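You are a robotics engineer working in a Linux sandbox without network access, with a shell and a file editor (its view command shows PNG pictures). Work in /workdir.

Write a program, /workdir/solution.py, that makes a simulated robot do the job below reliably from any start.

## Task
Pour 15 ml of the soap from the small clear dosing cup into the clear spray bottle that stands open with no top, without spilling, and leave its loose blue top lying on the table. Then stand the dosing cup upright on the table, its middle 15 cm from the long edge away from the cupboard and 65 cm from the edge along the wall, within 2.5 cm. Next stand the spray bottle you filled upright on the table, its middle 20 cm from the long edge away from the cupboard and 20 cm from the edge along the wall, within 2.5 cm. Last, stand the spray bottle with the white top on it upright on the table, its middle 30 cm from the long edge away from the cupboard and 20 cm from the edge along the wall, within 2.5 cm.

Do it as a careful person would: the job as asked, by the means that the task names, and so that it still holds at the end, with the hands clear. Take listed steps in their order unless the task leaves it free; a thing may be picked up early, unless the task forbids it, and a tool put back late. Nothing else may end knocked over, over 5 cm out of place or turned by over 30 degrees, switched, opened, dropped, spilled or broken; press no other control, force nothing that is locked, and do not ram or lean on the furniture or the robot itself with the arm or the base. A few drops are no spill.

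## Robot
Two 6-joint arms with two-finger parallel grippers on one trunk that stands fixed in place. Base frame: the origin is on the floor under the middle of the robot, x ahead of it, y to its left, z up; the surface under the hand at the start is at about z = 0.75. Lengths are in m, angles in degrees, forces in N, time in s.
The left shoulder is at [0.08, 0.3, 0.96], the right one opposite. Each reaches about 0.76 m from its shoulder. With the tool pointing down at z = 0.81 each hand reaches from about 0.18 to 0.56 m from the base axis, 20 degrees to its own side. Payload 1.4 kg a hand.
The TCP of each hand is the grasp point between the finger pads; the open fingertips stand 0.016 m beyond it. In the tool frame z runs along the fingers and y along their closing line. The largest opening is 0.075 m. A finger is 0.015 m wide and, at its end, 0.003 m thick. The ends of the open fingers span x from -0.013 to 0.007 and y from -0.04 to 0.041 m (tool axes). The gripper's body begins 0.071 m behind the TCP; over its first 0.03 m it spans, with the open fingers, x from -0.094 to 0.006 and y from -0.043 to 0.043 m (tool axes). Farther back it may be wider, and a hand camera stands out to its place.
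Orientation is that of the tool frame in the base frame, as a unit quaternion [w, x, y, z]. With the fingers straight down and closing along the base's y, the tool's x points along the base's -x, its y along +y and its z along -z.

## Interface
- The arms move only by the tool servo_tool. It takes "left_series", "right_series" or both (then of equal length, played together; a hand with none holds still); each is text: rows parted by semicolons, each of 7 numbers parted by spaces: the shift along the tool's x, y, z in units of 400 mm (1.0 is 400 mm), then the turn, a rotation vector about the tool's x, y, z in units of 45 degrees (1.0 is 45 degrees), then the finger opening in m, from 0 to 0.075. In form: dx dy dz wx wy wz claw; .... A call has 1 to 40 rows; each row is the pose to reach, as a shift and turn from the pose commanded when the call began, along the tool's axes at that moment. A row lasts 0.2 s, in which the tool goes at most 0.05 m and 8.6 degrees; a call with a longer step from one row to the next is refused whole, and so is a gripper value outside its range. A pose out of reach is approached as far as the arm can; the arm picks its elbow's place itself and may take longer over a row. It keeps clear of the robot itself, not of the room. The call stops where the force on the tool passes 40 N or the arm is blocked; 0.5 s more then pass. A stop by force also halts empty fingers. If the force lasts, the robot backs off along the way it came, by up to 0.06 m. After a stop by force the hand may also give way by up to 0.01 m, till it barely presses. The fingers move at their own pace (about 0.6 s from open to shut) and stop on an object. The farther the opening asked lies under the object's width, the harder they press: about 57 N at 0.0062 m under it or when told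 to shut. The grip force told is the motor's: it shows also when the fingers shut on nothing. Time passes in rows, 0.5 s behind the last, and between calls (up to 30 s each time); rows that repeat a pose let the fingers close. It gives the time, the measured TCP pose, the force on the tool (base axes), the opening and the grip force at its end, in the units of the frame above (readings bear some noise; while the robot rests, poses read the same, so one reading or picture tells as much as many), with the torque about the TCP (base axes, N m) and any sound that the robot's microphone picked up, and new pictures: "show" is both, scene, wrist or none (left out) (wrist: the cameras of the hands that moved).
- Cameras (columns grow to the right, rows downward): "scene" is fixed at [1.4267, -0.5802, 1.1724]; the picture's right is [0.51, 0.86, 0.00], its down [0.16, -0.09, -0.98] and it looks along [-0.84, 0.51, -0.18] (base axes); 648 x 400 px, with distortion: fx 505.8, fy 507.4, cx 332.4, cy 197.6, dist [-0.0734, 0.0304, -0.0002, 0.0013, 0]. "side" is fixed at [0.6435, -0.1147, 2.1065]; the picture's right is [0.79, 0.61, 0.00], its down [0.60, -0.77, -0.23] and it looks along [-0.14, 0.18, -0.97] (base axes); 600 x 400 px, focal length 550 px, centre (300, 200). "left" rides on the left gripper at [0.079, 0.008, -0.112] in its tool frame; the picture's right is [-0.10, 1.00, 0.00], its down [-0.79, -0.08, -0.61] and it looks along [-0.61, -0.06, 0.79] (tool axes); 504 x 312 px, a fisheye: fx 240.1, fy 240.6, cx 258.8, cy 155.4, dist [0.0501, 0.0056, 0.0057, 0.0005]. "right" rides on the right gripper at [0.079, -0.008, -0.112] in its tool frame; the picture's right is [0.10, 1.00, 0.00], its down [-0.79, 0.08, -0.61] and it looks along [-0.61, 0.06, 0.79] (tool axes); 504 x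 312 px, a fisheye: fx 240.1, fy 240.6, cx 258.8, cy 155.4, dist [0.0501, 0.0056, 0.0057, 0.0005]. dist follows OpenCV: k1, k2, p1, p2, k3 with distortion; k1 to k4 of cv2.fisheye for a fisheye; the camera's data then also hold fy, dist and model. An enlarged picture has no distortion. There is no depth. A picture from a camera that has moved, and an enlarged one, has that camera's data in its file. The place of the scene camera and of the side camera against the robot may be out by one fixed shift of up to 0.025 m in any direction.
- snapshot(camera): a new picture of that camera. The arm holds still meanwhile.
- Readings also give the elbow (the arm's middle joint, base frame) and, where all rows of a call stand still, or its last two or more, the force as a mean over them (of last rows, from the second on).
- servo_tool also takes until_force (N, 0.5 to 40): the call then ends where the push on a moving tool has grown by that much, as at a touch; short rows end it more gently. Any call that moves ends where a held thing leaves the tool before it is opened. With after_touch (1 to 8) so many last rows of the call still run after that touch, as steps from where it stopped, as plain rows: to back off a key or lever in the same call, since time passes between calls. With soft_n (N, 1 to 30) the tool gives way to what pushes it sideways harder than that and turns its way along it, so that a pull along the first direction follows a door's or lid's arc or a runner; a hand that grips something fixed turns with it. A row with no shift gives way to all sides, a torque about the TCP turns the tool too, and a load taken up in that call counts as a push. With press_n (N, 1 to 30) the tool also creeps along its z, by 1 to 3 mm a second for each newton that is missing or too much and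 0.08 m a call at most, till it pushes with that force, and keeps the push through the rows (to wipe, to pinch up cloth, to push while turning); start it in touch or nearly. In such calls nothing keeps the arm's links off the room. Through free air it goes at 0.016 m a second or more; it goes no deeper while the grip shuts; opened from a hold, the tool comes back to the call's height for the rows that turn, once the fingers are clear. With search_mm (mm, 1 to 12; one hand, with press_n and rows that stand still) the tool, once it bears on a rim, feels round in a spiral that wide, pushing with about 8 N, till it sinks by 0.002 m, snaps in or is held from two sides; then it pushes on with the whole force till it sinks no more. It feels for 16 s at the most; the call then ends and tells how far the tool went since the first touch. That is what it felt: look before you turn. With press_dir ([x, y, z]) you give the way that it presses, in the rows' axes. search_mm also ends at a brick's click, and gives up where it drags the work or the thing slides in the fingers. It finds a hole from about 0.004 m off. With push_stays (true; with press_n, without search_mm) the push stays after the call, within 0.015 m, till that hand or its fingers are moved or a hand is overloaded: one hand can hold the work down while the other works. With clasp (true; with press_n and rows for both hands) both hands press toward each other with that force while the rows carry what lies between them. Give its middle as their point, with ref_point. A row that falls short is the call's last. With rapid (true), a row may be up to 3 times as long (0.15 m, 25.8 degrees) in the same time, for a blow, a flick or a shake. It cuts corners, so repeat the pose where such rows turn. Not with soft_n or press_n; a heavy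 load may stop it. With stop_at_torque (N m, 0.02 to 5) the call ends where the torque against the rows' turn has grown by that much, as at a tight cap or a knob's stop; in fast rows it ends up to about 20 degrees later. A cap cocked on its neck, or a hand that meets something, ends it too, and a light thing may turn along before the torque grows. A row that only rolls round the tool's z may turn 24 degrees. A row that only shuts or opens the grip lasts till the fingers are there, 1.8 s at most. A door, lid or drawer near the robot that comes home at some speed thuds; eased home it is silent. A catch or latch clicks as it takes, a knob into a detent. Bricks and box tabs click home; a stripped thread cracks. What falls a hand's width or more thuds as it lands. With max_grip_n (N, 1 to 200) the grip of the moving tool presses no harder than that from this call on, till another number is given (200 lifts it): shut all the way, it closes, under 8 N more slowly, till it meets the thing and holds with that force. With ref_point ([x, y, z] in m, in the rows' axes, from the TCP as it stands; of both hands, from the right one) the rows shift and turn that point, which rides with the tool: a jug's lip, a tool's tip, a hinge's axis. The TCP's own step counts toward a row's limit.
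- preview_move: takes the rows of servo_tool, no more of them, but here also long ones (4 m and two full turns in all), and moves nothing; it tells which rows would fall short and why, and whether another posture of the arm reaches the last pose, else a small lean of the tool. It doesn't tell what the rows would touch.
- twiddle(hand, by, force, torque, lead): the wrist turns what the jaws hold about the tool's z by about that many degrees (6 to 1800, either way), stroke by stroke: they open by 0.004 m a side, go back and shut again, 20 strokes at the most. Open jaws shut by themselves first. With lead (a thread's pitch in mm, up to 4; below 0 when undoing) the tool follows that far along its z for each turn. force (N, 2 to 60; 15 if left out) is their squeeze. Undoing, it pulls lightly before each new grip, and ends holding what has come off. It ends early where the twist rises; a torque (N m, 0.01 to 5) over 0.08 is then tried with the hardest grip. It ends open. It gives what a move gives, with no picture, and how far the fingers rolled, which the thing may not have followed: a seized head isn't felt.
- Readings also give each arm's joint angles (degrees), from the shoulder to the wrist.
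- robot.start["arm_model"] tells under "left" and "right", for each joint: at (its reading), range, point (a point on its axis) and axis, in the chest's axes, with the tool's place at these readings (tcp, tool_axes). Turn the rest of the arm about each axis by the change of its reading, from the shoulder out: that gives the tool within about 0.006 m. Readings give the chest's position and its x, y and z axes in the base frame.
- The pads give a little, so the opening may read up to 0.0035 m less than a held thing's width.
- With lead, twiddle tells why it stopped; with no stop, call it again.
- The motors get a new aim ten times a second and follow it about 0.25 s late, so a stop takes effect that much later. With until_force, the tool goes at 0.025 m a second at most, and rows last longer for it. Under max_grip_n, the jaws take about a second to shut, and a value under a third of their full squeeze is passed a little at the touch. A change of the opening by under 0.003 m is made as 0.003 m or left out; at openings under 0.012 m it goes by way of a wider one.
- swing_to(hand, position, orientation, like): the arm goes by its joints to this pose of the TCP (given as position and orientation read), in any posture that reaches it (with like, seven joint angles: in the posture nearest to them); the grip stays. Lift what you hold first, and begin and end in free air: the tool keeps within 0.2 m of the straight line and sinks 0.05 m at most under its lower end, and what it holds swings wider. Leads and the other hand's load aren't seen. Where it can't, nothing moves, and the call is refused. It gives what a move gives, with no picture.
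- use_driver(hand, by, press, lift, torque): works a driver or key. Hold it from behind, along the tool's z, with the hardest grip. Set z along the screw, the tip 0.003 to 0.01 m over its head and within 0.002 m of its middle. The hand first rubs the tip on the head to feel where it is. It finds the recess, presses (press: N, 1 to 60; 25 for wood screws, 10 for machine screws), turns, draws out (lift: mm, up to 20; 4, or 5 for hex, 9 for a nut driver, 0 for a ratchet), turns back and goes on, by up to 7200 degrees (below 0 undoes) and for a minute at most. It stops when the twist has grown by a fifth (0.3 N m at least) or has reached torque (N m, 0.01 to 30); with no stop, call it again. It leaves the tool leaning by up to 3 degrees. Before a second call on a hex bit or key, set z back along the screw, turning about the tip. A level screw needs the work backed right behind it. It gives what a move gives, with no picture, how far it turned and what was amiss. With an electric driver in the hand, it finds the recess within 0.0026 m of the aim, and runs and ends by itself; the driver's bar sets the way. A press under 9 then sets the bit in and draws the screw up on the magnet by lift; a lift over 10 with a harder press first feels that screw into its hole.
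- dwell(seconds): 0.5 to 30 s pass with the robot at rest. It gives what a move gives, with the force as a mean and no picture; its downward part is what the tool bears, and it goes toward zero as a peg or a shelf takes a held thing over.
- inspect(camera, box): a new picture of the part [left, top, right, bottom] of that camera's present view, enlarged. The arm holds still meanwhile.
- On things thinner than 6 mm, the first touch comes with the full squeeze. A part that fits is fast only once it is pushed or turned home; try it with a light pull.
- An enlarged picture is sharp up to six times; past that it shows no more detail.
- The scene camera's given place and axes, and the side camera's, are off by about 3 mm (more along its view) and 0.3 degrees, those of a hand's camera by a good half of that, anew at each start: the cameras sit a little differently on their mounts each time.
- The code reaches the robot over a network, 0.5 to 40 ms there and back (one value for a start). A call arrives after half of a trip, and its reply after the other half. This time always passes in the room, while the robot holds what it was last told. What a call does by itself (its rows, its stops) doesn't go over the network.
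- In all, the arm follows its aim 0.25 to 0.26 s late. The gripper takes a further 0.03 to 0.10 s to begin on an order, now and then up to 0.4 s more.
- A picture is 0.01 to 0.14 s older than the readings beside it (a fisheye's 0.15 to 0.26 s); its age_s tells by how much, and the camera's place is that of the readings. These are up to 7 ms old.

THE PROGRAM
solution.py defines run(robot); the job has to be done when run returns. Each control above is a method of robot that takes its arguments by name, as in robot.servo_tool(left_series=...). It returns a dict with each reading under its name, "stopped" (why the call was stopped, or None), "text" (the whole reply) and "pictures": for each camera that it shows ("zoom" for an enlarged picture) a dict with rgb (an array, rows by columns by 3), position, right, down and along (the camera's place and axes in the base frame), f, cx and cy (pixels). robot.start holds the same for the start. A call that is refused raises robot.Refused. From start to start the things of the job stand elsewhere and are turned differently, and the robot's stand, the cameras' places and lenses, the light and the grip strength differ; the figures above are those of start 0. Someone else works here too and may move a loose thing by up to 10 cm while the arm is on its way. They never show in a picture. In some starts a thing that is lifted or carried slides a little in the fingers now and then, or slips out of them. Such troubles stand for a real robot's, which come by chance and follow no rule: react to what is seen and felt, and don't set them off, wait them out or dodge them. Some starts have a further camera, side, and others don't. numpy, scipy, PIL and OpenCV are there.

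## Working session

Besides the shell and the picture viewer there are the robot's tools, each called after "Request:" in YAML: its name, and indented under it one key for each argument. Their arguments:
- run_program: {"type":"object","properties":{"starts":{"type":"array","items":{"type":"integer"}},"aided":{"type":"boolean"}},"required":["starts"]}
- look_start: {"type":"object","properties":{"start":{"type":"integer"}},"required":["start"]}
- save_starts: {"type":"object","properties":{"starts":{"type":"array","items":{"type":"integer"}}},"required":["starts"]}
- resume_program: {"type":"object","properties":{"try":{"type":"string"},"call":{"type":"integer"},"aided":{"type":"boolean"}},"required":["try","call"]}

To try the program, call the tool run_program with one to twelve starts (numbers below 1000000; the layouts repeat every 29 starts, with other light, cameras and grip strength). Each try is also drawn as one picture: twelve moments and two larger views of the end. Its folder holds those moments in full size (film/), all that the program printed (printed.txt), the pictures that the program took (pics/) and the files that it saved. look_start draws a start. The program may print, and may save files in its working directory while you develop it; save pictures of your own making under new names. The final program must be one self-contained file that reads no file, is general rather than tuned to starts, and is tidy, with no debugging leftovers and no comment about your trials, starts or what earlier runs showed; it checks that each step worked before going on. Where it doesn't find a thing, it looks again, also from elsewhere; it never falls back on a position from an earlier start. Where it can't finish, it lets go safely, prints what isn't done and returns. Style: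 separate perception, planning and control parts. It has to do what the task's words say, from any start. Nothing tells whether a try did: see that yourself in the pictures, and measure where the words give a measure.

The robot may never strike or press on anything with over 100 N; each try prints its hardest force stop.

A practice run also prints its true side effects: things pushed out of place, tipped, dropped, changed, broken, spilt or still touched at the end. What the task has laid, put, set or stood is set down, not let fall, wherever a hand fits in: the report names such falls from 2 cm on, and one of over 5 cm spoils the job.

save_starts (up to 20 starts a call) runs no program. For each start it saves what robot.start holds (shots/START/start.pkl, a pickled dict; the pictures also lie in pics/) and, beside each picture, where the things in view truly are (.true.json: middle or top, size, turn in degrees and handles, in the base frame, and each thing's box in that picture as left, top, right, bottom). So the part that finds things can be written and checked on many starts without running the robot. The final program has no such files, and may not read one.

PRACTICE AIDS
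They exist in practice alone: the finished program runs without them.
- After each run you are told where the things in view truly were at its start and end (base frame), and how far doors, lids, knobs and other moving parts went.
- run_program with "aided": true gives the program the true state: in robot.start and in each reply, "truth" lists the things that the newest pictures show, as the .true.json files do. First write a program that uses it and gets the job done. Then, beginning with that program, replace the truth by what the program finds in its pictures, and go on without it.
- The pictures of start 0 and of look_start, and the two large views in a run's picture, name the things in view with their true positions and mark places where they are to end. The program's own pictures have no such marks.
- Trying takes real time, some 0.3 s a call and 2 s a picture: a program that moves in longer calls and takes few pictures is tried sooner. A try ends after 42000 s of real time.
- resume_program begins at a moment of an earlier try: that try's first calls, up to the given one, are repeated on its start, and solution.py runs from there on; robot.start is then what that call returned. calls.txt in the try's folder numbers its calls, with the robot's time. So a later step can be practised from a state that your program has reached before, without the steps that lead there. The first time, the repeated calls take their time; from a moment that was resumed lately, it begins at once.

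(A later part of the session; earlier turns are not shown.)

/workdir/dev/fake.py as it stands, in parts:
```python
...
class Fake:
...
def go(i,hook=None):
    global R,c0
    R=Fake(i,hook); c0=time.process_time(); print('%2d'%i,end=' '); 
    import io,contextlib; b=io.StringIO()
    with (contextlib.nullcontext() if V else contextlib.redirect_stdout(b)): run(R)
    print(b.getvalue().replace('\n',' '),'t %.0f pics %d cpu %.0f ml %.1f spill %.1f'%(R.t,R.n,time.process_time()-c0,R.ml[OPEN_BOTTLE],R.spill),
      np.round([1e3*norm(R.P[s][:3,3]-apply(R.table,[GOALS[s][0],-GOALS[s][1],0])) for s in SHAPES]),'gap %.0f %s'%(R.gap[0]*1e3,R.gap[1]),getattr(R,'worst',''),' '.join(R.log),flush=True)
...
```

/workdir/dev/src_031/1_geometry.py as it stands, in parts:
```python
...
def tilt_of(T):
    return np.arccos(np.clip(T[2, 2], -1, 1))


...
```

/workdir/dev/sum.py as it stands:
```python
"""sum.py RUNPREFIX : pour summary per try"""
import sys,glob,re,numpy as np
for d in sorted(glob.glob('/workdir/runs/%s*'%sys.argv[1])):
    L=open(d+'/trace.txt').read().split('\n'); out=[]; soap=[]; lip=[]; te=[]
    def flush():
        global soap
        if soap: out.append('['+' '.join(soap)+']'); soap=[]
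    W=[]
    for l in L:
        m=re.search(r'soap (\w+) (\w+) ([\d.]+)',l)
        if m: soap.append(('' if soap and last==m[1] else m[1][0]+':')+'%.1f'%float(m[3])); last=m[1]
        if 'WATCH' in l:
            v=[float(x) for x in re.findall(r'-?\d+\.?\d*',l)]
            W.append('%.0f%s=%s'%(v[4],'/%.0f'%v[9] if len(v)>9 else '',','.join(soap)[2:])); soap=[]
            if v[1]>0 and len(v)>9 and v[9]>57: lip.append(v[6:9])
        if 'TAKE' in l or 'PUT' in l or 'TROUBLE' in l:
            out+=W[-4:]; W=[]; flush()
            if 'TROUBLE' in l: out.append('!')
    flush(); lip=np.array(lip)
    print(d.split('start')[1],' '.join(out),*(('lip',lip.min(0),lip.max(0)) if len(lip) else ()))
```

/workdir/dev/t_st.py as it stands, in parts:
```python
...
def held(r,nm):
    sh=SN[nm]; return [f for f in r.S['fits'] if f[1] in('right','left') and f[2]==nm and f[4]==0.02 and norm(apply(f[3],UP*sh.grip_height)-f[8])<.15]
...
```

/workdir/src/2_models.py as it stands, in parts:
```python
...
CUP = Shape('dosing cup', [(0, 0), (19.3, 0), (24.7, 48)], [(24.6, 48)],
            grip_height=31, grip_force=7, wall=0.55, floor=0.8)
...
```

Request:
run_program:
  starts: [347,376,369,373,356,349,353,370,372,368]
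  aided: true

```text
start 347: the program ran to its end; ended at 337 s after 391 calls; force stops 0; side effects: none; picture: runs/032_start347/film.png
truly, at the start (base frame, m): dosing cup middle [0.481, -0.274, 0.774], turned -56.0 degrees; tall spray bottle middle [0.459, -0.08, 0.803], turned -63.0 degrees; table top top [0.7, -0.175, 0.75], turned 0.0 degrees; slim spray bottle middle [0.5, 0.12, 0.795], turned 0.0 degrees; white spray button middle [0.5, 0.12, 0.859], slid to -0.0 (shut 0.0, open 0.005); spray hood middle [0.5, 0.12, 0.856], turned 0.0 degrees; spray top middle [0.5, 0.12, 0.803], turned 0.0 degrees; jar lid middle [0.59, -0.35, 0.779], turned 0.0 degrees; travel jar middle [0.59, -0.35, 0.766], turned 0.0 degrees; bottle cap middle [0.6, -0.48, 0.831], turned -85.0 degrees; medium travel bottle middle [0.6, -0.48, 0.793], turned -85.0 degrees; spray top middle [0.65, 0.132, 0.762], turned 0.0 degrees; sponge middle [0.72, -0.35, 0.766]; bottle cap middle [0.69, -0.485, 0.831], turned -95.0 degrees; medium travel bottle middle [0.69, -0.485, 0.793], turned -95.0 degrees; blue spray button middle [0.65, 0.069, 0.762], slid to -0.0 (shut 0.0, open 0.005)
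truly, at the end (base frame, m): dosing cup middle [0.393, -0.2, 0.774], turned -40.0 degrees; tall spray bottle middle [0.446, 0.255, 0.803], turned -28.0 degrees; table top top [0.7, -0.175, 0.75], turned 0.0 degrees; slim spray bottle middle [0.532, 0.255, 0.795], turned 8.0 degrees; white spray button middle [0.532, 0.255, 0.859], slid to -0.0 (shut 0.0, open 0.005); spray hood middle [0.532, 0.255, 0.856], turned 8.0 degrees; spray top middle [0.532, 0.255, 0.803], turned 8.0 degrees; jar lid middle [0.59, -0.35, 0.779], turned 0.0 degrees; travel jar middle [0.59, -0.35, 0.766], turned 0.0 degrees; bottle cap middle [0.6, -0.48, 0.831], turned -85.0 degrees; medium travel bottle middle [0.6, -0.48, 0.793], turned -85.0 degrees; spray top middle [0.65, 0.132, 0.762], turned 0.0 degrees; bottle cap middle [0.69, -0.485, 0.831], turned -95.0 degrees; blue spray button middle [0.65, 0.069, 0.762], slid to -0.0 (shut 0.0, open 0.005); sponge middle [0.72, -0.35, 0.766]; medium travel bottle middle [0.69, -0.485, 0.793], turned -95.0 degrees
truly, parts that move: white spray button slides from 0 (shut) to 5 (open) mm: -0 at the start, -0 to -0 on the way, -0 at the end; blue spray button slides from 0 (shut) to 5 (open) mm: -0 at the start, -0 to -0 on the way, -0 at the end; pump swivel turns from 0 (shut) to 360 (open) degrees: 0 at the start, 0 to 0 on the way, 0 at the end; soap pump slides from 0 (shut) to 11 (open) mm: -0 at the start, -0 to -0 on the way, -0 at the end
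Done.
pictures 289 MB 435 real 2849 cpu 104 ['  58.8 SLIPPED', ' 117.0 SLIPPED', ' 323.3 SLIPPED']

start 376: the program ran to its end; ended at 203 s after 270 calls; force stops 0; side effects: none; picture: runs/032_start376/film.png
truly, at the start (base frame, m): dosing cup middle [0.481, -0.274, 0.774], turned -56.0 degrees; tall spray bottle middle [0.459, -0.08, 0.803], turned -63.0 degrees; table top top [0.7, -0.175, 0.75], turned 0.0 degrees; slim spray bottle middle [0.5, 0.12, 0.795], turned 0.0 degrees; white spray button middle [0.5, 0.12, 0.859], slid to -0.0 (shut 0.0, open 0.005); spray hood middle [0.5, 0.12, 0.856], turned 0.0 degrees; spray top middle [0.5, 0.12, 0.803], turned 0.0 degrees; jar lid middle [0.59, -0.35, 0.779], turned 0.0 degrees; travel jar middle [0.59, -0.35, 0.766], turned 0.0 degrees; bottle cap middle [0.6, -0.48, 0.831], turned -85.0 degrees; medium travel bottle middle [0.6, -0.48, 0.793], turned -85.0 degrees; sponge middle [0.72, -0.35, 0.766]; spray top middle [0.65, 0.132, 0.762], turned 0.0 degrees; bottle cap middle [0.69, -0.485, 0.831], turned -95.0 degrees; medium travel bottle middle [0.69, -0.485, 0.793], turned -95.0 degrees; blue spray button middle [0.65, 0.069, 0.762], slid to -0.0 (shut 0.0, open 0.005)
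truly, at the end (base frame, m): dosing cup middle [0.386, -0.195, 0.774], turned 16.0 degrees; tall spray bottle middle [0.441, 0.25, 0.803], turned -20.0 degrees; table top top [0.7, -0.175, 0.75], turned 0.0 degrees; slim spray bottle middle [0.54, 0.248, 0.795], turned 47.0 degrees; white spray button middle [0.54, 0.248, 0.859], slid to -0.0 (shut 0.0, open 0.005); spray hood middle [0.54, 0.248, 0.856], turned 47.0 degrees; spray top middle [0.54, 0.248, 0.803], turned 47.0 degrees; jar lid middle [0.59, -0.35, 0.779], turned 0.0 degrees; travel jar middle [0.59, -0.35, 0.766], turned 0.0 degrees; bottle cap middle [0.6, -0.48, 0.831], turned -85.0 degrees; medium travel bottle middle [0.6, -0.48, 0.793], turned -85.0 degrees; spray top middle [0.65, 0.132, 0.762], turned 0.0 degrees; blue spray button middle [0.65, 0.069, 0.762], slid to -0.0 (shut 0.0, open 0.005); bottle cap middle [0.69, -0.485, 0.831], turned -95.0 degrees
truly, parts that move: white spray button slides from 0 (shut) to 5 (open) mm: -0 at the start, -0 to -0 on the way, -0 at the end; blue spray button slides from 0 (shut) to 5 (open) mm: -0 at the start, -0 to -0 on the way, -0 at the end; pump swivel turns from 0 (shut) to 360 (open) degrees: 0 at the start, 0 to 0 on the way, 0 at the end; soap pump slides from 0 (shut) to 11 (open) mm: -0 at the start, -0 to -0 on the way, -0 at the end
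Done.
pictures 206 MB 278 real 2408 cpu 55 []

start 369: the program ran to its end; ended at 429 s after 566 calls; force stops 0; side effects: big sprayer tipped; picture: runs/032_start369/film.png
truly, at the start (base frame, m): dosing cup middle [0.372, -0.091, 0.774], turned 8.0 degrees; tall spray bottle middle [0.537, 0.057, 0.803], turned 149.0 degrees; table top top [0.7, -0.175, 0.75], turned 0.0 degrees; slim spray bottle middle [0.5, 0.12, 0.795], turned 0.0 degrees; white spray button middle [0.5, 0.12, 0.859], slid to -0.0 (shut 0.0, open 0.005); spray hood middle [0.5, 0.12, 0.856], turned 0.0 degrees; spray top middle [0.5, 0.12, 0.803], turned 0.0 degrees; jar lid middle [0.59, -0.35, 0.779], turned 0.0 degrees; travel jar middle [0.59, -0.35, 0.766], turned 0.0 degrees; medium travel bottle middle [0.6, -0.48, 0.793], turned -85.0 degrees; spray top middle [0.65, 0.132, 0.762], turned 0.0 degrees; sponge middle [0.72, -0.35, 0.766]; bottle cap middle [0.69, -0.485, 0.831], turned -95.0 degrees; medium travel bottle middle [0.69, -0.485, 0.793], turned -95.0 degrees; blue spray button middle [0.65, 0.069, 0.762], slid to -0.0 (shut 0.0, open 0.005)
truly, at the end (base frame, m): dosing cup middle [0.384, -0.195, 0.774], turned -3.0 degrees; tall spray bottle middle [0.575, 0.215, 0.77], turned 173.0 degrees; table top top [0.7, -0.175, 0.75], turned 0.0 degrees; slim spray bottle middle [0.5, 0.12, 0.795], turned 0.0 degrees; white spray button middle [0.5, 0.12, 0.859], slid to -0.0 (shut 0.0, open 0.005); spray hood middle [0.5, 0.12, 0.856], turned 0.0 degrees; spray top middle [0.5, 0.12, 0.803], turned 0.0 degrees; jar lid middle [0.59, -0.35, 0.779], turned 0.0 degrees; travel jar middle [0.59, -0.35, 0.766], turned 0.0 degrees; bottle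 cap middle [0.6, -0.48, 0.831], turned -85.0 degrees; medium travel bottle middle [0.6, -0.48, 0.793], turned -85.0 degrees; spray top middle [0.65, 0.132, 0.762], turned 0.0 degrees; blue spray button middle [0.65, 0.069, 0.762], slid to -0.0 (shut 0.0, open 0.005); bottle cap middle [0.69, -0.485, 0.831], turned -95.0 degrees
truly, parts that move: white spray button slides from 0 (shut) to 5 (open) mm: -0 at the start, -0 to -0 on the way, -0 at the end; blue spray button slides from 0 (shut) to 5 (open) mm: -0 at the start, -0 to -0 on the way, -0 at the end; pump swivel turns from 0 (shut) to 360 (open) degrees: 0 at the start, 0 to 0 on the way, 0 at the end; soap pump slides from 0 (shut) to 11 (open) mm: -0 at the start, -0 to -0 on the way, -0 at the end
Starting over: the right arm was stopped: stopped in row 7 (right hand): the held thing left the tool; the commanded pose is now the measured one.
Starting over: the open spray bottle is not found standing.
Starting over: the open spray bottle is not found standing.
Starting over: the open spray bottle is not found standing.
Starting over: the open spray bottle is not found standing.
Starting over: the open spray bottle is not found standing.
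Not done: standing the open spray bottle at its place; standing the spray bottle with the white top at its place
pictures 458 MB 331 real 3095 cpu 193 ['  70.0 SLIPPED']

start 373: the program ran to its end; ended at 200 s after 265 calls; force stops 0; side effects: none; picture: runs/032_start373/film.png
truly, at the start (base frame, m): dosing cup middle [0.49, -0.15, 0.774], turned -51.0 degrees; tall spray bottle middle [0.42, 0.032, 0.803], turned 115.0 degrees; table top top [0.75, -0.175, 0.75], turned 0.0 degrees; slim spray bottle middle [0.55, 0.12, 0.795], turned 0.0 degrees; white spray button middle [0.55, 0.12, 0.859], slid to -0.0 (shut 0.0, open 0.005); spray hood middle [0.55, 0.12, 0.856], turned 0.0 degrees; spray top middle [0.55, 0.12, 0.803], turned 0.0 degrees; jar lid middle [0.64, -0.35, 0.779], turned 0.0 degrees; travel jar middle [0.64, -0.35, 0.766], turned 0.0 degrees; bottle cap middle [0.65, -0.48, 0.831], turned -85.0 degrees; medium travel bottle middle [0.65, -0.48, 0.793], turned -85.0 degrees; spray top middle [0.7, 0.132, 0.762], turned 0.0 degrees; bottle cap middle [0.74, -0.485, 0.831], turned -95.0 degrees; sponge middle [0.77, -0.35, 0.766]; medium travel bottle middle [0.74, -0.485, 0.793], turned -95.0 degrees; blue spray button middle [0.7, 0.069, 0.762], slid to -0.0 (shut 0.0, open 0.005)
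truly, at the end (base frame, m): dosing cup middle [0.432, -0.195, 0.774], turned -63.0 degrees; tall spray bottle middle [0.488, 0.253, 0.803], turned 147.0 degrees; table top top [0.75, -0.175, 0.75], turned 0.0 degrees; slim spray bottle middle [0.587, 0.25, 0.795], turned -4.0 degrees; white spray button middle [0.587, 0.25, 0.859], slid to -0.0 (shut 0.0, open 0.005); spray hood middle [0.587, 0.25, 0.856], turned -4.0 degrees; spray top middle [0.587, 0.25, 0.803], turned -4.0 degrees; jar lid middle [0.64, -0.35, 0.779], turned 0.0 degrees; travel jar middle [0.64, -0.35, 0.766], turned 0.0 degrees; bottle cap middle [0.65, -0.48, 0.831], turned -85.0 degrees; medium travel bottle middle [0.65, -0.48, 0.793], turned -85.0 degrees
truly, parts that move: white spray button slides from 0 (shut) to 5 (open) mm: -0 at the start, -0 to -0 on the way, -0 at the end; blue spray button slides from 0 (shut) to 5 (open) mm: -0 at the start, -0 to -0 on the way, -0 at the end; pump swivel turns from 0 (shut) to 360 (open) degrees: 0 at the start, 0 to 0 on the way, 0 at the end; soap pump slides from 0 (shut) to 11 (open) mm: -0 at the start, -0 to -0 on the way, -0 at the end
Done.
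pictures 201 MB 418 real 2240 cpu 55 [' 187.3 SLIPPED']

start 356: the program ran to its end; ended at 206 s after 279 calls; force stops 0; side effects: none; picture: runs/032_start356/film.png
truly, at the start (base frame, m): dosing cup middle [0.637, 0.004, 0.774], turned 71.0 degrees; tall spray bottle middle [0.426, 0.039, 0.803], turned 163.0 degrees; table top top [0.8, -0.125, 0.75], turned 0.0 degrees; slim spray bottle middle [0.6, 0.17, 0.795], turned 0.0 degrees; white spray button middle [0.6, 0.17, 0.859], slid to -0.0 (shut 0.0, open 0.005); spray hood middle [0.6, 0.17, 0.856], turned 0.0 degrees; spray top middle [0.6, 0.17, 0.803], turned 0.0 degrees; jar lid middle [0.69, -0.3, 0.779], turned 0.0 degrees; travel jar middle [0.69, -0.3, 0.766], turned 0.0 degrees; bottle cap middle [0.7, -0.43, 0.831], turned -85.0 degrees; medium travel bottle middle [0.7, -0.43, 0.793], turned -85.0 degrees; spray top middle [0.75, 0.182, 0.762], turned 0.0 degrees; blue spray button middle [0.75, 0.119, 0.762], slid to -0.0 (shut 0.0, open 0.005); bottle cap middle [0.79, -0.435, 0.831], turned -95.0 degrees; medium travel bottle middle [0.79, -0.435, 0.793], turned -95.0 degrees; sponge middle [0.82, -0.3, 0.766]
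truly, at the end (base frame, m): dosing cup middle [0.487, -0.147, 0.774], turned 67.0 degrees; tall spray bottle middle [0.539, 0.301, 0.803], turned -166.0 degrees; table top top [0.8, -0.125, 0.75], turned 0.0 degrees; slim spray bottle middle [0.637, 0.301, 0.795], turned -7.0 degrees; white spray button middle [0.637, 0.301, 0.859], slid to -0.0 (shut 0.0, open 0.005); spray hood middle [0.637, 0.301, 0.856], turned -7.0 degrees; spray top middle [0.637, 0.301, 0.803], turned -7.0 degrees; jar lid middle [0.69, -0.3, 0.779], turned 0.0 degrees; travel jar middle [0.69, -0.3, 0.766], turned 0.0 degrees; bottle cap middle [0.7, -0.43, 0.831], turned -85.0 degrees
truly, parts that move: white spray button slides from 0 (shut) to 5 (open) mm: -0 at the start, -0 to -0 on the way, -0 at the end; blue spray button slides from 0 (shut) to 5 (open) mm: -0 at the start, -0 to -0 on the way, -0 at the end; soap pump slides from 0 (shut) to 11 (open) mm: -0 at the start, -0 to -0 on the way, -0 at the end; pump swivel turns from 0 (shut) to 360 (open) degrees: 0 at the start, 0 to 0 on the way, 0 at the end
Done.
pictures 212 MB 374 real 2219 cpu 54 ['  73.7 SLIPPED']

start 349: the program ran to its end; ended at 201 s after 261 calls; force stops 0; side effects: none; picture: runs/032_start349/film.png
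truly, at the start (base frame, m): dosing cup middle [0.554, -0.041, 0.774], turned -36.0 degrees; tall spray bottle middle [0.392, 0.096, 0.803], turned 92.0 degrees; table top top [0.75, -0.175, 0.75], turned 0.0 degrees; slim spray bottle middle [0.55, 0.12, 0.795], turned 0.0 degrees; white spray button middle [0.55, 0.12, 0.859], slid to -0.0 (shut 0.0, open 0.005); spray hood middle [0.55, 0.12, 0.856], turned 0.0 degrees; spray top middle [0.55, 0.12, 0.803], turned 0.0 degrees; jar lid middle [0.64, -0.35, 0.779], turned 0.0 degrees; travel jar middle [0.64, -0.35, 0.766], turned 0.0 degrees; bottle cap middle [0.65, -0.48, 0.831], turned -85.0 degrees; medium travel bottle middle [0.65, -0.48, 0.793], turned -85.0 degrees; spray top middle [0.7, 0.132, 0.762], turned 0.0 degrees; bottle cap middle [0.74, -0.485, 0.831], turned -95.0 degrees; sponge middle [0.77, -0.35, 0.766]; blue spray button middle [0.7, 0.069, 0.762], slid to -0.0 (shut 0.0, open 0.005); medium travel bottle middle [0.74, -0.485, 0.793], turned -95.0 degrees
truly, at the end (base frame, m): dosing cup middle [0.439, -0.196, 0.774], turned -71.0 degrees; tall spray bottle middle [0.488, 0.249, 0.803], turned 68.0 degrees; table top top [0.75, -0.175, 0.75], turned 0.0 degrees; slim spray bottle middle [0.587, 0.25, 0.795], turned 39.0 degrees; white spray button middle [0.587, 0.25, 0.859], slid to -0.0 (shut 0.0, open 0.005); spray hood middle [0.587, 0.25, 0.856], turned 39.0 degrees; spray top middle [0.587, 0.25, 0.803], turned 39.0 degrees; jar lid middle [0.64, -0.35, 0.779], turned 0.0 degrees; travel jar middle [0.64, -0.35, 0.766], turned 0.0 degrees; bottle cap middle [0.65, -0.48, 0.831], turned -85.0 degrees; medium travel bottle middle [0.65, -0.48, 0.793], turned -85.0 degrees
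truly, parts that move: white spray button slides from 0 (shut) to 5 (open) mm: -0 at the start, -0 to -0 on the way, -0 at the end; blue spray button slides from 0 (shut) to 5 (open) mm: -0 at the start, -0 to -0 on the way, -0 at the end; pump swivel turns from 0 (shut) to 360 (open) degrees: 0 at the start, 0 to 0 on the way, 0 at the end; soap pump slides from 0 (shut) to 11 (open) mm: -0 at the start, -0 to -0 on the way, -0 at the end
Done.
pictures 199 MB 363 real 2168 cpu 58 ['  64.0 SLIPPED']

start 353: the program ran to its end; ended at 218 s after 260 calls; force stops 0; side effects: none; picture: runs/032_start353/film.png
truly, at the start (base frame, m): dosing cup middle [0.603, -0.117, 0.774], turned -65.0 degrees; tall spray bottle middle [0.568, 0.057, 0.803], turned -78.0 degrees; table top top [0.75, -0.175, 0.75], turned 0.0 degrees; slim spray bottle middle [0.55, 0.12, 0.795], turned 0.0 degrees; white spray button middle [0.55, 0.12, 0.859], slid to -0.0 (shut 0.0, open 0.005); spray hood middle [0.55, 0.12, 0.856], turned 0.0 degrees; spray top middle [0.55, 0.12, 0.803], turned 0.0 degrees; jar lid middle [0.64, -0.35, 0.779], turned 0.0 degrees; travel jar middle [0.64, -0.35, 0.766], turned 0.0 degrees; bottle cap middle [0.65, -0.48, 0.831], turned -85.0 degrees; medium travel bottle middle [0.65, -0.48, 0.793], turned -85.0 degrees; spray top middle [0.7, 0.132, 0.762], turned 0.0 degrees; bottle cap middle [0.74, -0.485, 0.831], turned -95.0 degrees; sponge middle [0.77, -0.35, 0.766]; blue spray button middle [0.7, 0.069, 0.762], slid to -0.0 (shut 0.0, open 0.005); medium travel bottle middle [0.74, -0.485, 0.793], turned -95.0 degrees
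truly, at the end (base frame, m): dosing cup middle [0.437, -0.2, 0.774], turned -69.0 degrees; tall spray bottle middle [0.484, 0.251, 0.803], turned -93.0 degrees; table top top [0.75, -0.175, 0.75], turned 0.0 degrees; slim spray bottle middle [0.584, 0.249, 0.795], turned -9.0 degrees; white spray button middle [0.584, 0.249, 0.859], slid to -0.0 (shut 0.0, open 0.005); spray hood middle [0.584, 0.249, 0.856], turned -9.0 degrees; spray top middle [0.584, 0.249, 0.803], turned -9.0 degrees; jar lid middle [0.64, -0.35, 0.779], turned 0.0 degrees; travel jar middle [0.64, -0.35, 0.766], turned 0.0 degrees; bottle cap middle [0.65, -0.48, 0.831], turned -85.0 degrees; medium travel bottle middle [0.65, -0.48, 0.793], turned -85.0 degrees
truly, parts that move: white spray button slides from 0 (shut) to 5 (open) mm: -0 at the start, -0 to -0 on the way, -0 at the end; blue spray button slides from 0 (shut) to 5 (open) mm: -0 at the start, -0 to -0 on the way, -0 at the end; pump swivel turns from 0 (shut) to 360 (open) degrees: 0 at the start, 0 to 0 on the way, 0 at the end; soap pump slides from 0 (shut) to 11 (open) mm: -0 at the start, -0 to -0 on the way, -0 at the end
Done.
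pictures 194 MB 443 real 2582 cpu 58 ['  61.0 SLIPPED', ' 104.7 SLIPPED', ' 204.4 SLIPPED']

start 370: the program ran to its end; ended at 261 s after 324 calls; force stops 0; side effects: none; picture: runs/032_start370/film.png
truly, at the start (base frame, m): dosing cup middle [0.712, -0.206, 0.774], turned -6.0 degrees; tall spray bottle middle [0.648, -0.015, 0.803], turned -166.0 degrees; table top top [0.8, -0.175, 0.75], turned 0.0 degrees; slim spray bottle middle [0.6, 0.12, 0.795], turned 0.0 degrees; white spray button middle [0.6, 0.12, 0.859], slid to -0.0 (shut 0.0, open 0.005); spray hood middle [0.6, 0.12, 0.856], turned 0.0 degrees; spray top middle [0.6, 0.12, 0.803], turned 0.0 degrees; jar lid middle [0.69, -0.35, 0.779], turned 0.0 degrees; travel jar middle [0.69, -0.35, 0.766], turned 0.0 degrees; bottle cap middle [0.7, -0.48, 0.831], turned -85.0 degrees; medium travel bottle middle [0.7, -0.48, 0.793], turned -85.0 degrees; spray top middle [0.75, 0.132, 0.762], turned 0.0 degrees; bottle cap middle [0.79, -0.485, 0.831], turned -95.0 degrees; blue spray button middle [0.75, 0.069, 0.762], slid to -0.0 (shut 0.0, open 0.005); sponge middle [0.82, -0.35, 0.766]; medium travel bottle middle [0.79, -0.485, 0.793], turned -95.0 degrees
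truly, at the end (base frame, m): dosing cup middle [0.487, -0.197, 0.774], turned -20.0 degrees; tall spray bottle middle [0.538, 0.251, 0.803], turned -144.0 degrees; table top top [0.8, -0.175, 0.75], turned 0.0 degrees; slim spray bottle middle [0.638, 0.249, 0.795], turned -10.0 degrees; white spray button middle [0.638, 0.249, 0.859], slid to -0.0 (shut 0.0, open 0.005); spray hood middle [0.638, 0.249, 0.856], turned -10.0 degrees; spray top middle [0.638, 0.249, 0.803], turned -10.0 degrees; jar lid middle [0.69, -0.35, 0.779], turned 0.0 degrees; travel jar middle [0.69, -0.35, 0.766], turned 0.0 degrees; bottle cap middle [0.7, -0.48, 0.831], turned -85.0 degrees
truly, parts that move: white spray button slides from 0 (shut) to 5 (open) mm: -0 at the start, -0 to -0 on the way, -0 at the end; blue spray button slides from 0 (shut) to 5 (open) mm: -0 at the start, -0 to -0 on the way, -0 at the end; pump swivel turns from 0 (shut) to 360 (open) degrees: 0 at the start, 0 to 0 on the way, 0 at the end; soap pump slides from 0 (shut) to 11 (open) mm: -0 at the start, -0 to -0 on the way, -0 at the end
Done.
pictures 239 MB 441 real 2421 cpu 75 [' 109.5 SLIPPED', ' 126.1 SLIPPED', ' 156.4 SLIPPED', ' 159.1 SLIPPED', ' 203.1 SLIPPED', ' 244.8 SLIPPED']

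start 372: the program ran to its end; ended at 203 s after 253 calls; force stops 0; side effects: none; picture: runs/032_start372/film.png
truly, at the start (base frame, m): dosing cup middle [0.529, -0.115, 0.774], turned 29.0 degrees; tall spray bottle middle [0.426, -0.014, 0.803], turned 178.0 degrees; table top top [0.85, -0.175, 0.75], turned 0.0 degrees; slim spray bottle middle [0.65, 0.12, 0.795], turned 0.0 degrees; white spray button middle [0.65, 0.12, 0.859], slid to -0.0 (shut 0.0, open 0.005); spray hood middle [0.65, 0.12, 0.856], turned 0.0 degrees; spray top middle [0.65, 0.12, 0.803], turned 0.0 degrees; jar lid middle [0.74, -0.35, 0.779], turned 0.0 degrees; travel jar middle [0.74, -0.35, 0.766], turned 0.0 degrees; bottle cap middle [0.75, -0.48, 0.831], turned -85.0 degrees; medium travel bottle middle [0.75, -0.48, 0.793], turned -85.0 degrees
truly, at the end (base frame, m): dosing cup middle [0.542, -0.199, 0.774], turned 11.0 degrees; tall spray bottle middle [0.585, 0.249, 0.803], turned -151.0 degrees; table top top [0.85, -0.175, 0.75], turned 0.0 degrees; slim spray bottle middle [0.685, 0.249, 0.795], turned -1.0 degrees; white spray button middle [0.685, 0.249, 0.859], slid to -0.0 (shut 0.0, open 0.005); spray hood middle [0.685, 0.249, 0.856], turned -1.0 degrees; spray top middle [0.685, 0.249, 0.803], turned -1.0 degrees
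truly, parts that move: white spray button slides from 0 (shut) to 5 (open) mm: -0 at the start, -0 to -0 on the way, -0 at the end; blue spray button slides from 0 (shut) to 5 (open) mm: -0 at the start, -0 to -0 on the way, -0 at the end; pump swivel turns from 0 (shut) to 360 (open) degrees: 0 at the start, 0 to 0 on the way, 0 at the end; soap pump slides from 0 (shut) to 11 (open) mm: -0 at the start, -0 to -0 on the way, -0 at the end
Done.
pictures 189 MB 418 real 2323 cpu 56 []

start 368: the program ran to its end; ended at 263 s after 323 calls; force stops 0; side effects: none; picture: runs/032_start368/film.png
truly, at the start (base frame, m): dosing cup middle [0.702, -0.106, 0.774], turned 179.0 degrees; tall spray bottle middle [0.435, 0.0, 0.803], turned -6.0 degrees; table top top [0.85, -0.175, 0.75], turned 0.0 degrees; slim spray bottle middle [0.65, 0.12, 0.795], turned 0.0 degrees; white spray button middle [0.65, 0.12, 0.859], slid to -0.0 (shut 0.0, open 0.005); spray hood middle [0.65, 0.12, 0.856], turned 0.0 degrees; spray top middle [0.65, 0.12, 0.803], turned 0.0 degrees; jar lid middle [0.74, -0.35, 0.779], turned 0.0 degrees; travel jar middle [0.74, -0.35, 0.766], turned 0.0 degrees; bottle cap middle [0.75, -0.48, 0.831], turned -85.0 degrees; medium travel bottle middle [0.75, -0.48, 0.793], turned -85.0 degrees
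truly, at the end (base frame, m): dosing cup middle [0.539, -0.198, 0.774], turned 175.0 degrees; tall spray bottle middle [0.584, 0.251, 0.803], turned 25.0 degrees; table top top [0.85, -0.175, 0.75], turned 0.0 degrees; slim spray bottle middle [0.686, 0.25, 0.795], turned 37.0 degrees; white spray button middle [0.686, 0.25, 0.859], slid to -0.0 (shut 0.0, open 0.005); spray hood middle [0.686, 0.25, 0.856], turned 37.0 degrees; spray top middle [0.686, 0.25, 0.803], turned 37.0 degrees
truly, parts that move: white spray button slides from 0 (shut) to 5 (open) mm: -0 at the start, -0 to -0 on the way, -0 at the end; blue spray button slides from 0 (shut) to 5 (open) mm: -0 at the start, -0 to -0 on the way, -0 at the end; pump swivel turns from 0 (shut) to 360 (open) degrees: 0 at the start, 0 to 0 on the way, 0 at the end; soap pump slides from 0 (shut) to 11 (open) mm: -0 at the start, -0 to -0 on the way, -0 at the end
Starting over: the spray bottle with the white top has slid in the fingers.
Done.
pictures 238 MB 406 real 2292 cpu 70 [' 191.8 SLIPPED']
```

```bash
cd /workdir; awk '/TAKE bot/{f=1} f' runs/032_start369/trace.txt | awk '{print} /TROUBLE/{exit}' | cut -c1-170 | tail -22; grep "plan" runs/032_start369/trace.txt | head; cd dev; python3 sum.py 032 | cut -c1-300
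```

```text
 138.2   learn True [ 0.2 -1.4 -0.4] shift [  1. -15.  -4.] twist [ 0.2  1.4 -1.5]
 138.2    #150 right bot  0.84 vis 1.00 [-0.4 -0.6  7.9] [2.2 0.6 0. ] tilt 2.3
 138.2   learn True [ 0.2  1.6 -4.6] shift [-13. -12.   1.] twist [ 2.3  0.5 -0.3]
 143.8   move right 9 to [521. -10. 841.] miss [-0.1  0.2 -0. ] q [ 23.  49.  78.  16.  45. -42.] F [3. 2. 1.] w 66.0
 143.8    #151 right bot  0.72 vis 1.00 [ 5.3 -2.3 -2.2] [-1.4 -0.2  0. ] tilt 1.5
 143.8   learn True [-3.9  1.7  1.6] shift [-14. -13.   1.] twist [ 0.9 -0.2 -0.6]
 146.4   move right 8 to [531.  43. 804.] miss [-0.3 -0.8 -0.5] q [ 28.  60.  68.  12.  49. -36.] F [-6. -4.  2.] w 66.0
 146.4    #152 right bot  0.75 vis 1.00 [ 0.1 -0.1  0.1] [-0.1 -0.1  0. ] tilt 0.2
 146.4   learn True [-0.1  0.1 -0.1] shift [-14. -12.   1.] twist [ 0.9 -0.3 -0.5]
 147.6   move right 1 to [531.  43. 804.] miss [ 0.4 -0.8  0.1] q [ 28.  59.  69.  11.  49. -36.] F [ 0.  0. -0.] w 66.0
 152.5   move right 5 to [533.  42. 831.] miss [-0.2 -2.  -6.1] q [ 28.  58.  67.  16.  49. -37.] F [-4. -2. -2.] w 38.0
 152.5    #154 HELD  bot  0.72 vis 0.85 [0.2 0.9 0.4] [ 0.4  0.3 -0. ] tilt 1.1
 152.5    #155 scene bot  0.62 vis 0.43 [ 3.7 -4.   6.7] [ 0.1  0.4 -0. ] tilt 1.2
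 152.5    #156 side  bot  0.56 vis 0.48 [ 4.2  3.7 -9.7] [-1.7  1.5  0. ] tilt 2.9
 152.5    #157 left  bot  0.72 vis 0.56 [ 0.7  0.7 -0.7] [ 1.3  1.5 -0. ] tilt 2.6
 152.5   learn True [-0.3  1.2  0.1] shift [-14. -11.   1.] twist [ 0.9 -0.2 -0.3] vs truth [ -5.2 -14.4   1.4] tilt 1.2/1 hold [-0.1 -0.6 55.6] 34.5
 152.5 PUT
 152.5    #158 HELD  bot  0.72 vis 0.86 [0.2 0.8 0.4] [ 0.4  0.4 -0. ] tilt 1.4
 152.5  plan stand the open spray bottle 0.07
 152.5  plan carry the open spray bottle 0.75
 157.8 STOPPED stopped in row 7 (right hand): the held thing left the tool; the commanded pose is now the measured one
 157.8 TROUBLE the right arm was stopped: stopped in row 7 (right hand): the held thing left the tool; the commanded pose is now the measured one
  11.0  plan pour 0.01
  53.0  plan pour 0.01
  53.0  plan carry the dosing cup 0.61
 107.5  plan stand the dosing cup 0.06
 107.5  plan carry the dosing cup 1.10
 130.0  plan move the open spray bottle 0.14
 152.5  plan stand the open spray bottle 0.07
 152.5  plan carry the open spray bottle 0.75
347 [c:20.3 19.7] 77/74=8.1 77/74=6.0 80/76=9.5 80/76=7.3 [c:6.1 b:13.0 12.7] 63/62= 68/67= 70/71= 73/73= [c:0.9 b:16.5 16.4] lip [ 5.8 -0.7 15.6] [ 7.9  3.1 19.1]
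349 [c:20.3 20.5] 76/75=8.6 76/75=7.3 79/78=12.4 79/78=11.0 [c:4.9 4.7 b:14.9 15.0] lip [ 4.9 -0.8 14.7] [ 6.5  2.6 20.1]
353 [c:20.3 20.1] 76/77=11.2 76/77=11.0 79/80=13.0 79/80=12.4 [c:2.6 0.0 b:15.6 14.6] lip [ 5.3  0.3 16.2] [ 6.7  4.5 22.4]
356 [c:20.3] 76/78=10.9 76/78=11.9 79/81=12.4 79/81=13.6 [c:3.5 3.2 b:15.9 14.6 15.8] lip [ 5.4 -0.8 16.6] [ 7.2  0.9 20. ]
368 [c:20.1 19.1] 72/71=3.8 75/74=6.1 78/77=9.8 81/80=11.7 [c:1.2 0.1 b:16.4 17.0 16.6] ! lip [ 4.8  0.6 10.7] [ 5.7  2.2 18.5]
369 [c:20.0 20.0] 77/76=11.1 77/76=9.8 80/79=13.0 80/79=11.5 [c:2.9 b:14.8 14.9] ! ! ! ! ! ! lip [ 4.8 -0.1 14.7] [ 6.3  2.3 19.8]
370 [c:20.1] 77/78=9.3 77/78=10.4 79/80=12.7 79/80=13.5 [c:0.6 3.6 b:14.9 16.4 14.3] lip [ 4.8 -2.1 11.7] [ 7.1  2.  19.1]
372 [c:20.4 20.5] 71/70=4.3 73/72=6.1 76/75=8.3 79/78=11.6 [c:4.6 3.5 b:14.5 16.0 15.3] lip [ 5.6 -0.7 14.7] [ 6.8  0.8 21. ]
373 [c:20.0 20.1] 77/77=11.2 77/77=11.5 79/79=12.9 79/79=13.2 [c:1.9 2.5 b:15.5 15.7] lip [ 5.3 -1.3 14.4] [ 7.3  0.7 19.8]
376 [c:20.1 19.3] 77/78=11.6 77/78=10.3 80/81=13.3 80/81=11.9 [c:2.3 b:15.6 15.5 0.0] lip [ 4.4 -2.1 15. ] [ 6.6  1.3 20. ]
```

```bash
cd /workdir/dev; cat > t_lift.py <<'EOF'
import sys; sys.argv=sys.argv[:1]+[a for a in sys.argv[1:]]
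import fake; from fake import *
def hook(s):
    for a,(sh,_) in s.held.items():
        if sh is not CUP or tilt_of(s.P[sh])<.1: s.top[sh.name[:4]+a[0]]=max(s.top.get(sh.name[:4]+a[0],0),round((s.P[sh][2,3]-.75)*1e3))
for i in [int(a) for a in sys.argv[1:] if a!='-v'] or range(29):
    Fake.top={}; go(i,hook); print('      ',Fake.top)
EOF
python3 t_lift.py | paste - - | sed 's/ pics.*gap/ gap/; s/dosi z0//; s/open z0//g; s/spra z0//g; s/  */ /g' | cut -c1-170
```

```text
 0 Done. t 125 gap 6 open t94 (0.43, 'move the spray bottle with the white top') 	 {'dosir': 138, 'openl': 25, 'spral': 86}
 1 Done. t 133 gap 6 open t101 (0.57, 'carry the dosing cup') 	 {'dosil': 146, 'openl': 25, 'spral': 86}
 2 Done. t 127 gap 6 table t66 (0.46, 'pour') 	 {'dosir': 139, 'openl': 26, 'spral': 25}
 3 Done. t 128 gap 5 open t94 (0.42, 'move the spray bottle with the white top') 	 {'dosir': 138, 'openr': 25, 'spral': 85}
 4 Done. t 127 gap 6 open t95 (0.43, 'move the spray bottle with the white top') 	 {'dosir': 138, 'openl': 25, 'spral': 25}
 5 Done. t 145 gap 6 open t108 (1.46, 'carry the dosing cup') 	 {'dosil': 146, 'openr': 85, 'spral': 86}
 6 Done. t 128 gap 6 table t68 (0.42, 'move the spray bottle with the white top') 	 {'dosir': 138, 'openl': 25, 'spral': 25}
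 7 Done. t 125 gap 6 open t93 (0.42, 'move the spray bottle with the white top') 	 {'dosir': 138, 'openl': 25, 'spral': 86}
 8 Done. t 128 gap 6 spra t122 (0.43, 'move the spray bottle with the white top') 	 {'dosir': 138, 'openl': 25, 'spral': 85}
 9 Done. t 131 gap 6 open t82 (0.42, 'move the spray bottle with the white top') 	 {'dosir': 138, 'openl': 25, 'spral': 86}
10 Done. t 125 gap 6 open t94 (0.42, 'move the spray bottle with the white top') 	 {'dosir': 138, 'openl': 25, 'spral': 86}
11 Done. t 132 gap 6 open t100 (0.65, 'carry the dosing cup') 	 {'dosil': 145, 'openl': 25, 'spral': 85}
12 Done. t 126 gap 6 open t94 (0.42, 'move the spray bottle with the white top') 	 {'dosir': 138, 'openl': 26, 'spral': 86}
13 Done. t 133 gap 6 spra t125 (0.42, 'move the spray bottle with the white top') 	 {'dosir': 138, 'openl': 25, 'spral': 86}
14 Done. t 128 gap 6 open t96 (0.42, 'move the spray bottle with the white top') 	 {'dosir': 139, 'openl': 25, 'spral': 86}
15 Done. t 129 gap 6 open t81 (0.42, 'move the spray bottle with the white top') 	 {'dosir': 138, 'openl': 26, 'spral': 86}
16 Done. t 129 gap 6 spra t122 (0.42, 'move the spray bottle with the white top') 	 {'dosir': 138, 'openl': 26, 'spral': 85}
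17 Done. t 130 gap 6 table t69 (0.42, 'move the spray bottle with the white top') 	 {'dosir': 138, 'openl': 26, 'spral': 86}
18 Done. t 128 gap 6 table t69 (0.42, 'move the spray bottle with the white top') 	 {'dosir': 139, 'openl': 25, 'spral': 86}
19 Done. t 127 gap 6 spra t120 (0.42, 'move the spray bottle with the white top') 	 {'dosir': 138, 'openl': 26, 'spral': 85}
20 Done. t 134 gap 6 open t98 (0.59, 'carry the spray bottle with the white top') 	 {'dosir': 138, 'openl': 26, 'spral': 86}
21 Done. t 144 gap 6 open t108 (0.98, 'carry the open spray bottle') 	 {'dosil': 146, 'openr': 85, 'spral': 85}
22 Done. t 156 gap 6 spra t150 (0.42, 'move the spray bottle with the white top') 	 {'openr': 25, 'dosir': 138, 'openl': 26, 'spral': 86}
23 Done. t 128 gap 6 open t80 (0.42, 'move the spray bottle with the white top') 	 {'dosir': 138, 'openl': 25, 'spral': 86}
24 Done. t 129 gap 6 open t81 (0.59, 'carry the spray bottle with the white top') 	 {'dosir': 138, 'openl': 25, 'spral': 86}
25 Done. t 134 gap 6 open t88 (0.56, 'carry the dosing cup') 	 {'dosil': 146, 'openl': 25, 'spral': 86}
26 Done. t 129 gap 5 table t67 (0.42, 'move the spray bottle with the white top') 	 {'dosir': 138, 'openl': 25, 'spral': 86}
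27 Done. t 129 gap 6 open t81 (0.42, 'move the spray bottle with the white top') 	 {'dosir': 138, 'openl': 25, 'spral': 86}
28 Done. t 126 gap 5 open t92 (0.42, 'move the spray bottle with the white top') 	 {'dosir': 138, 'openr': 26, 'spral': 85}
```

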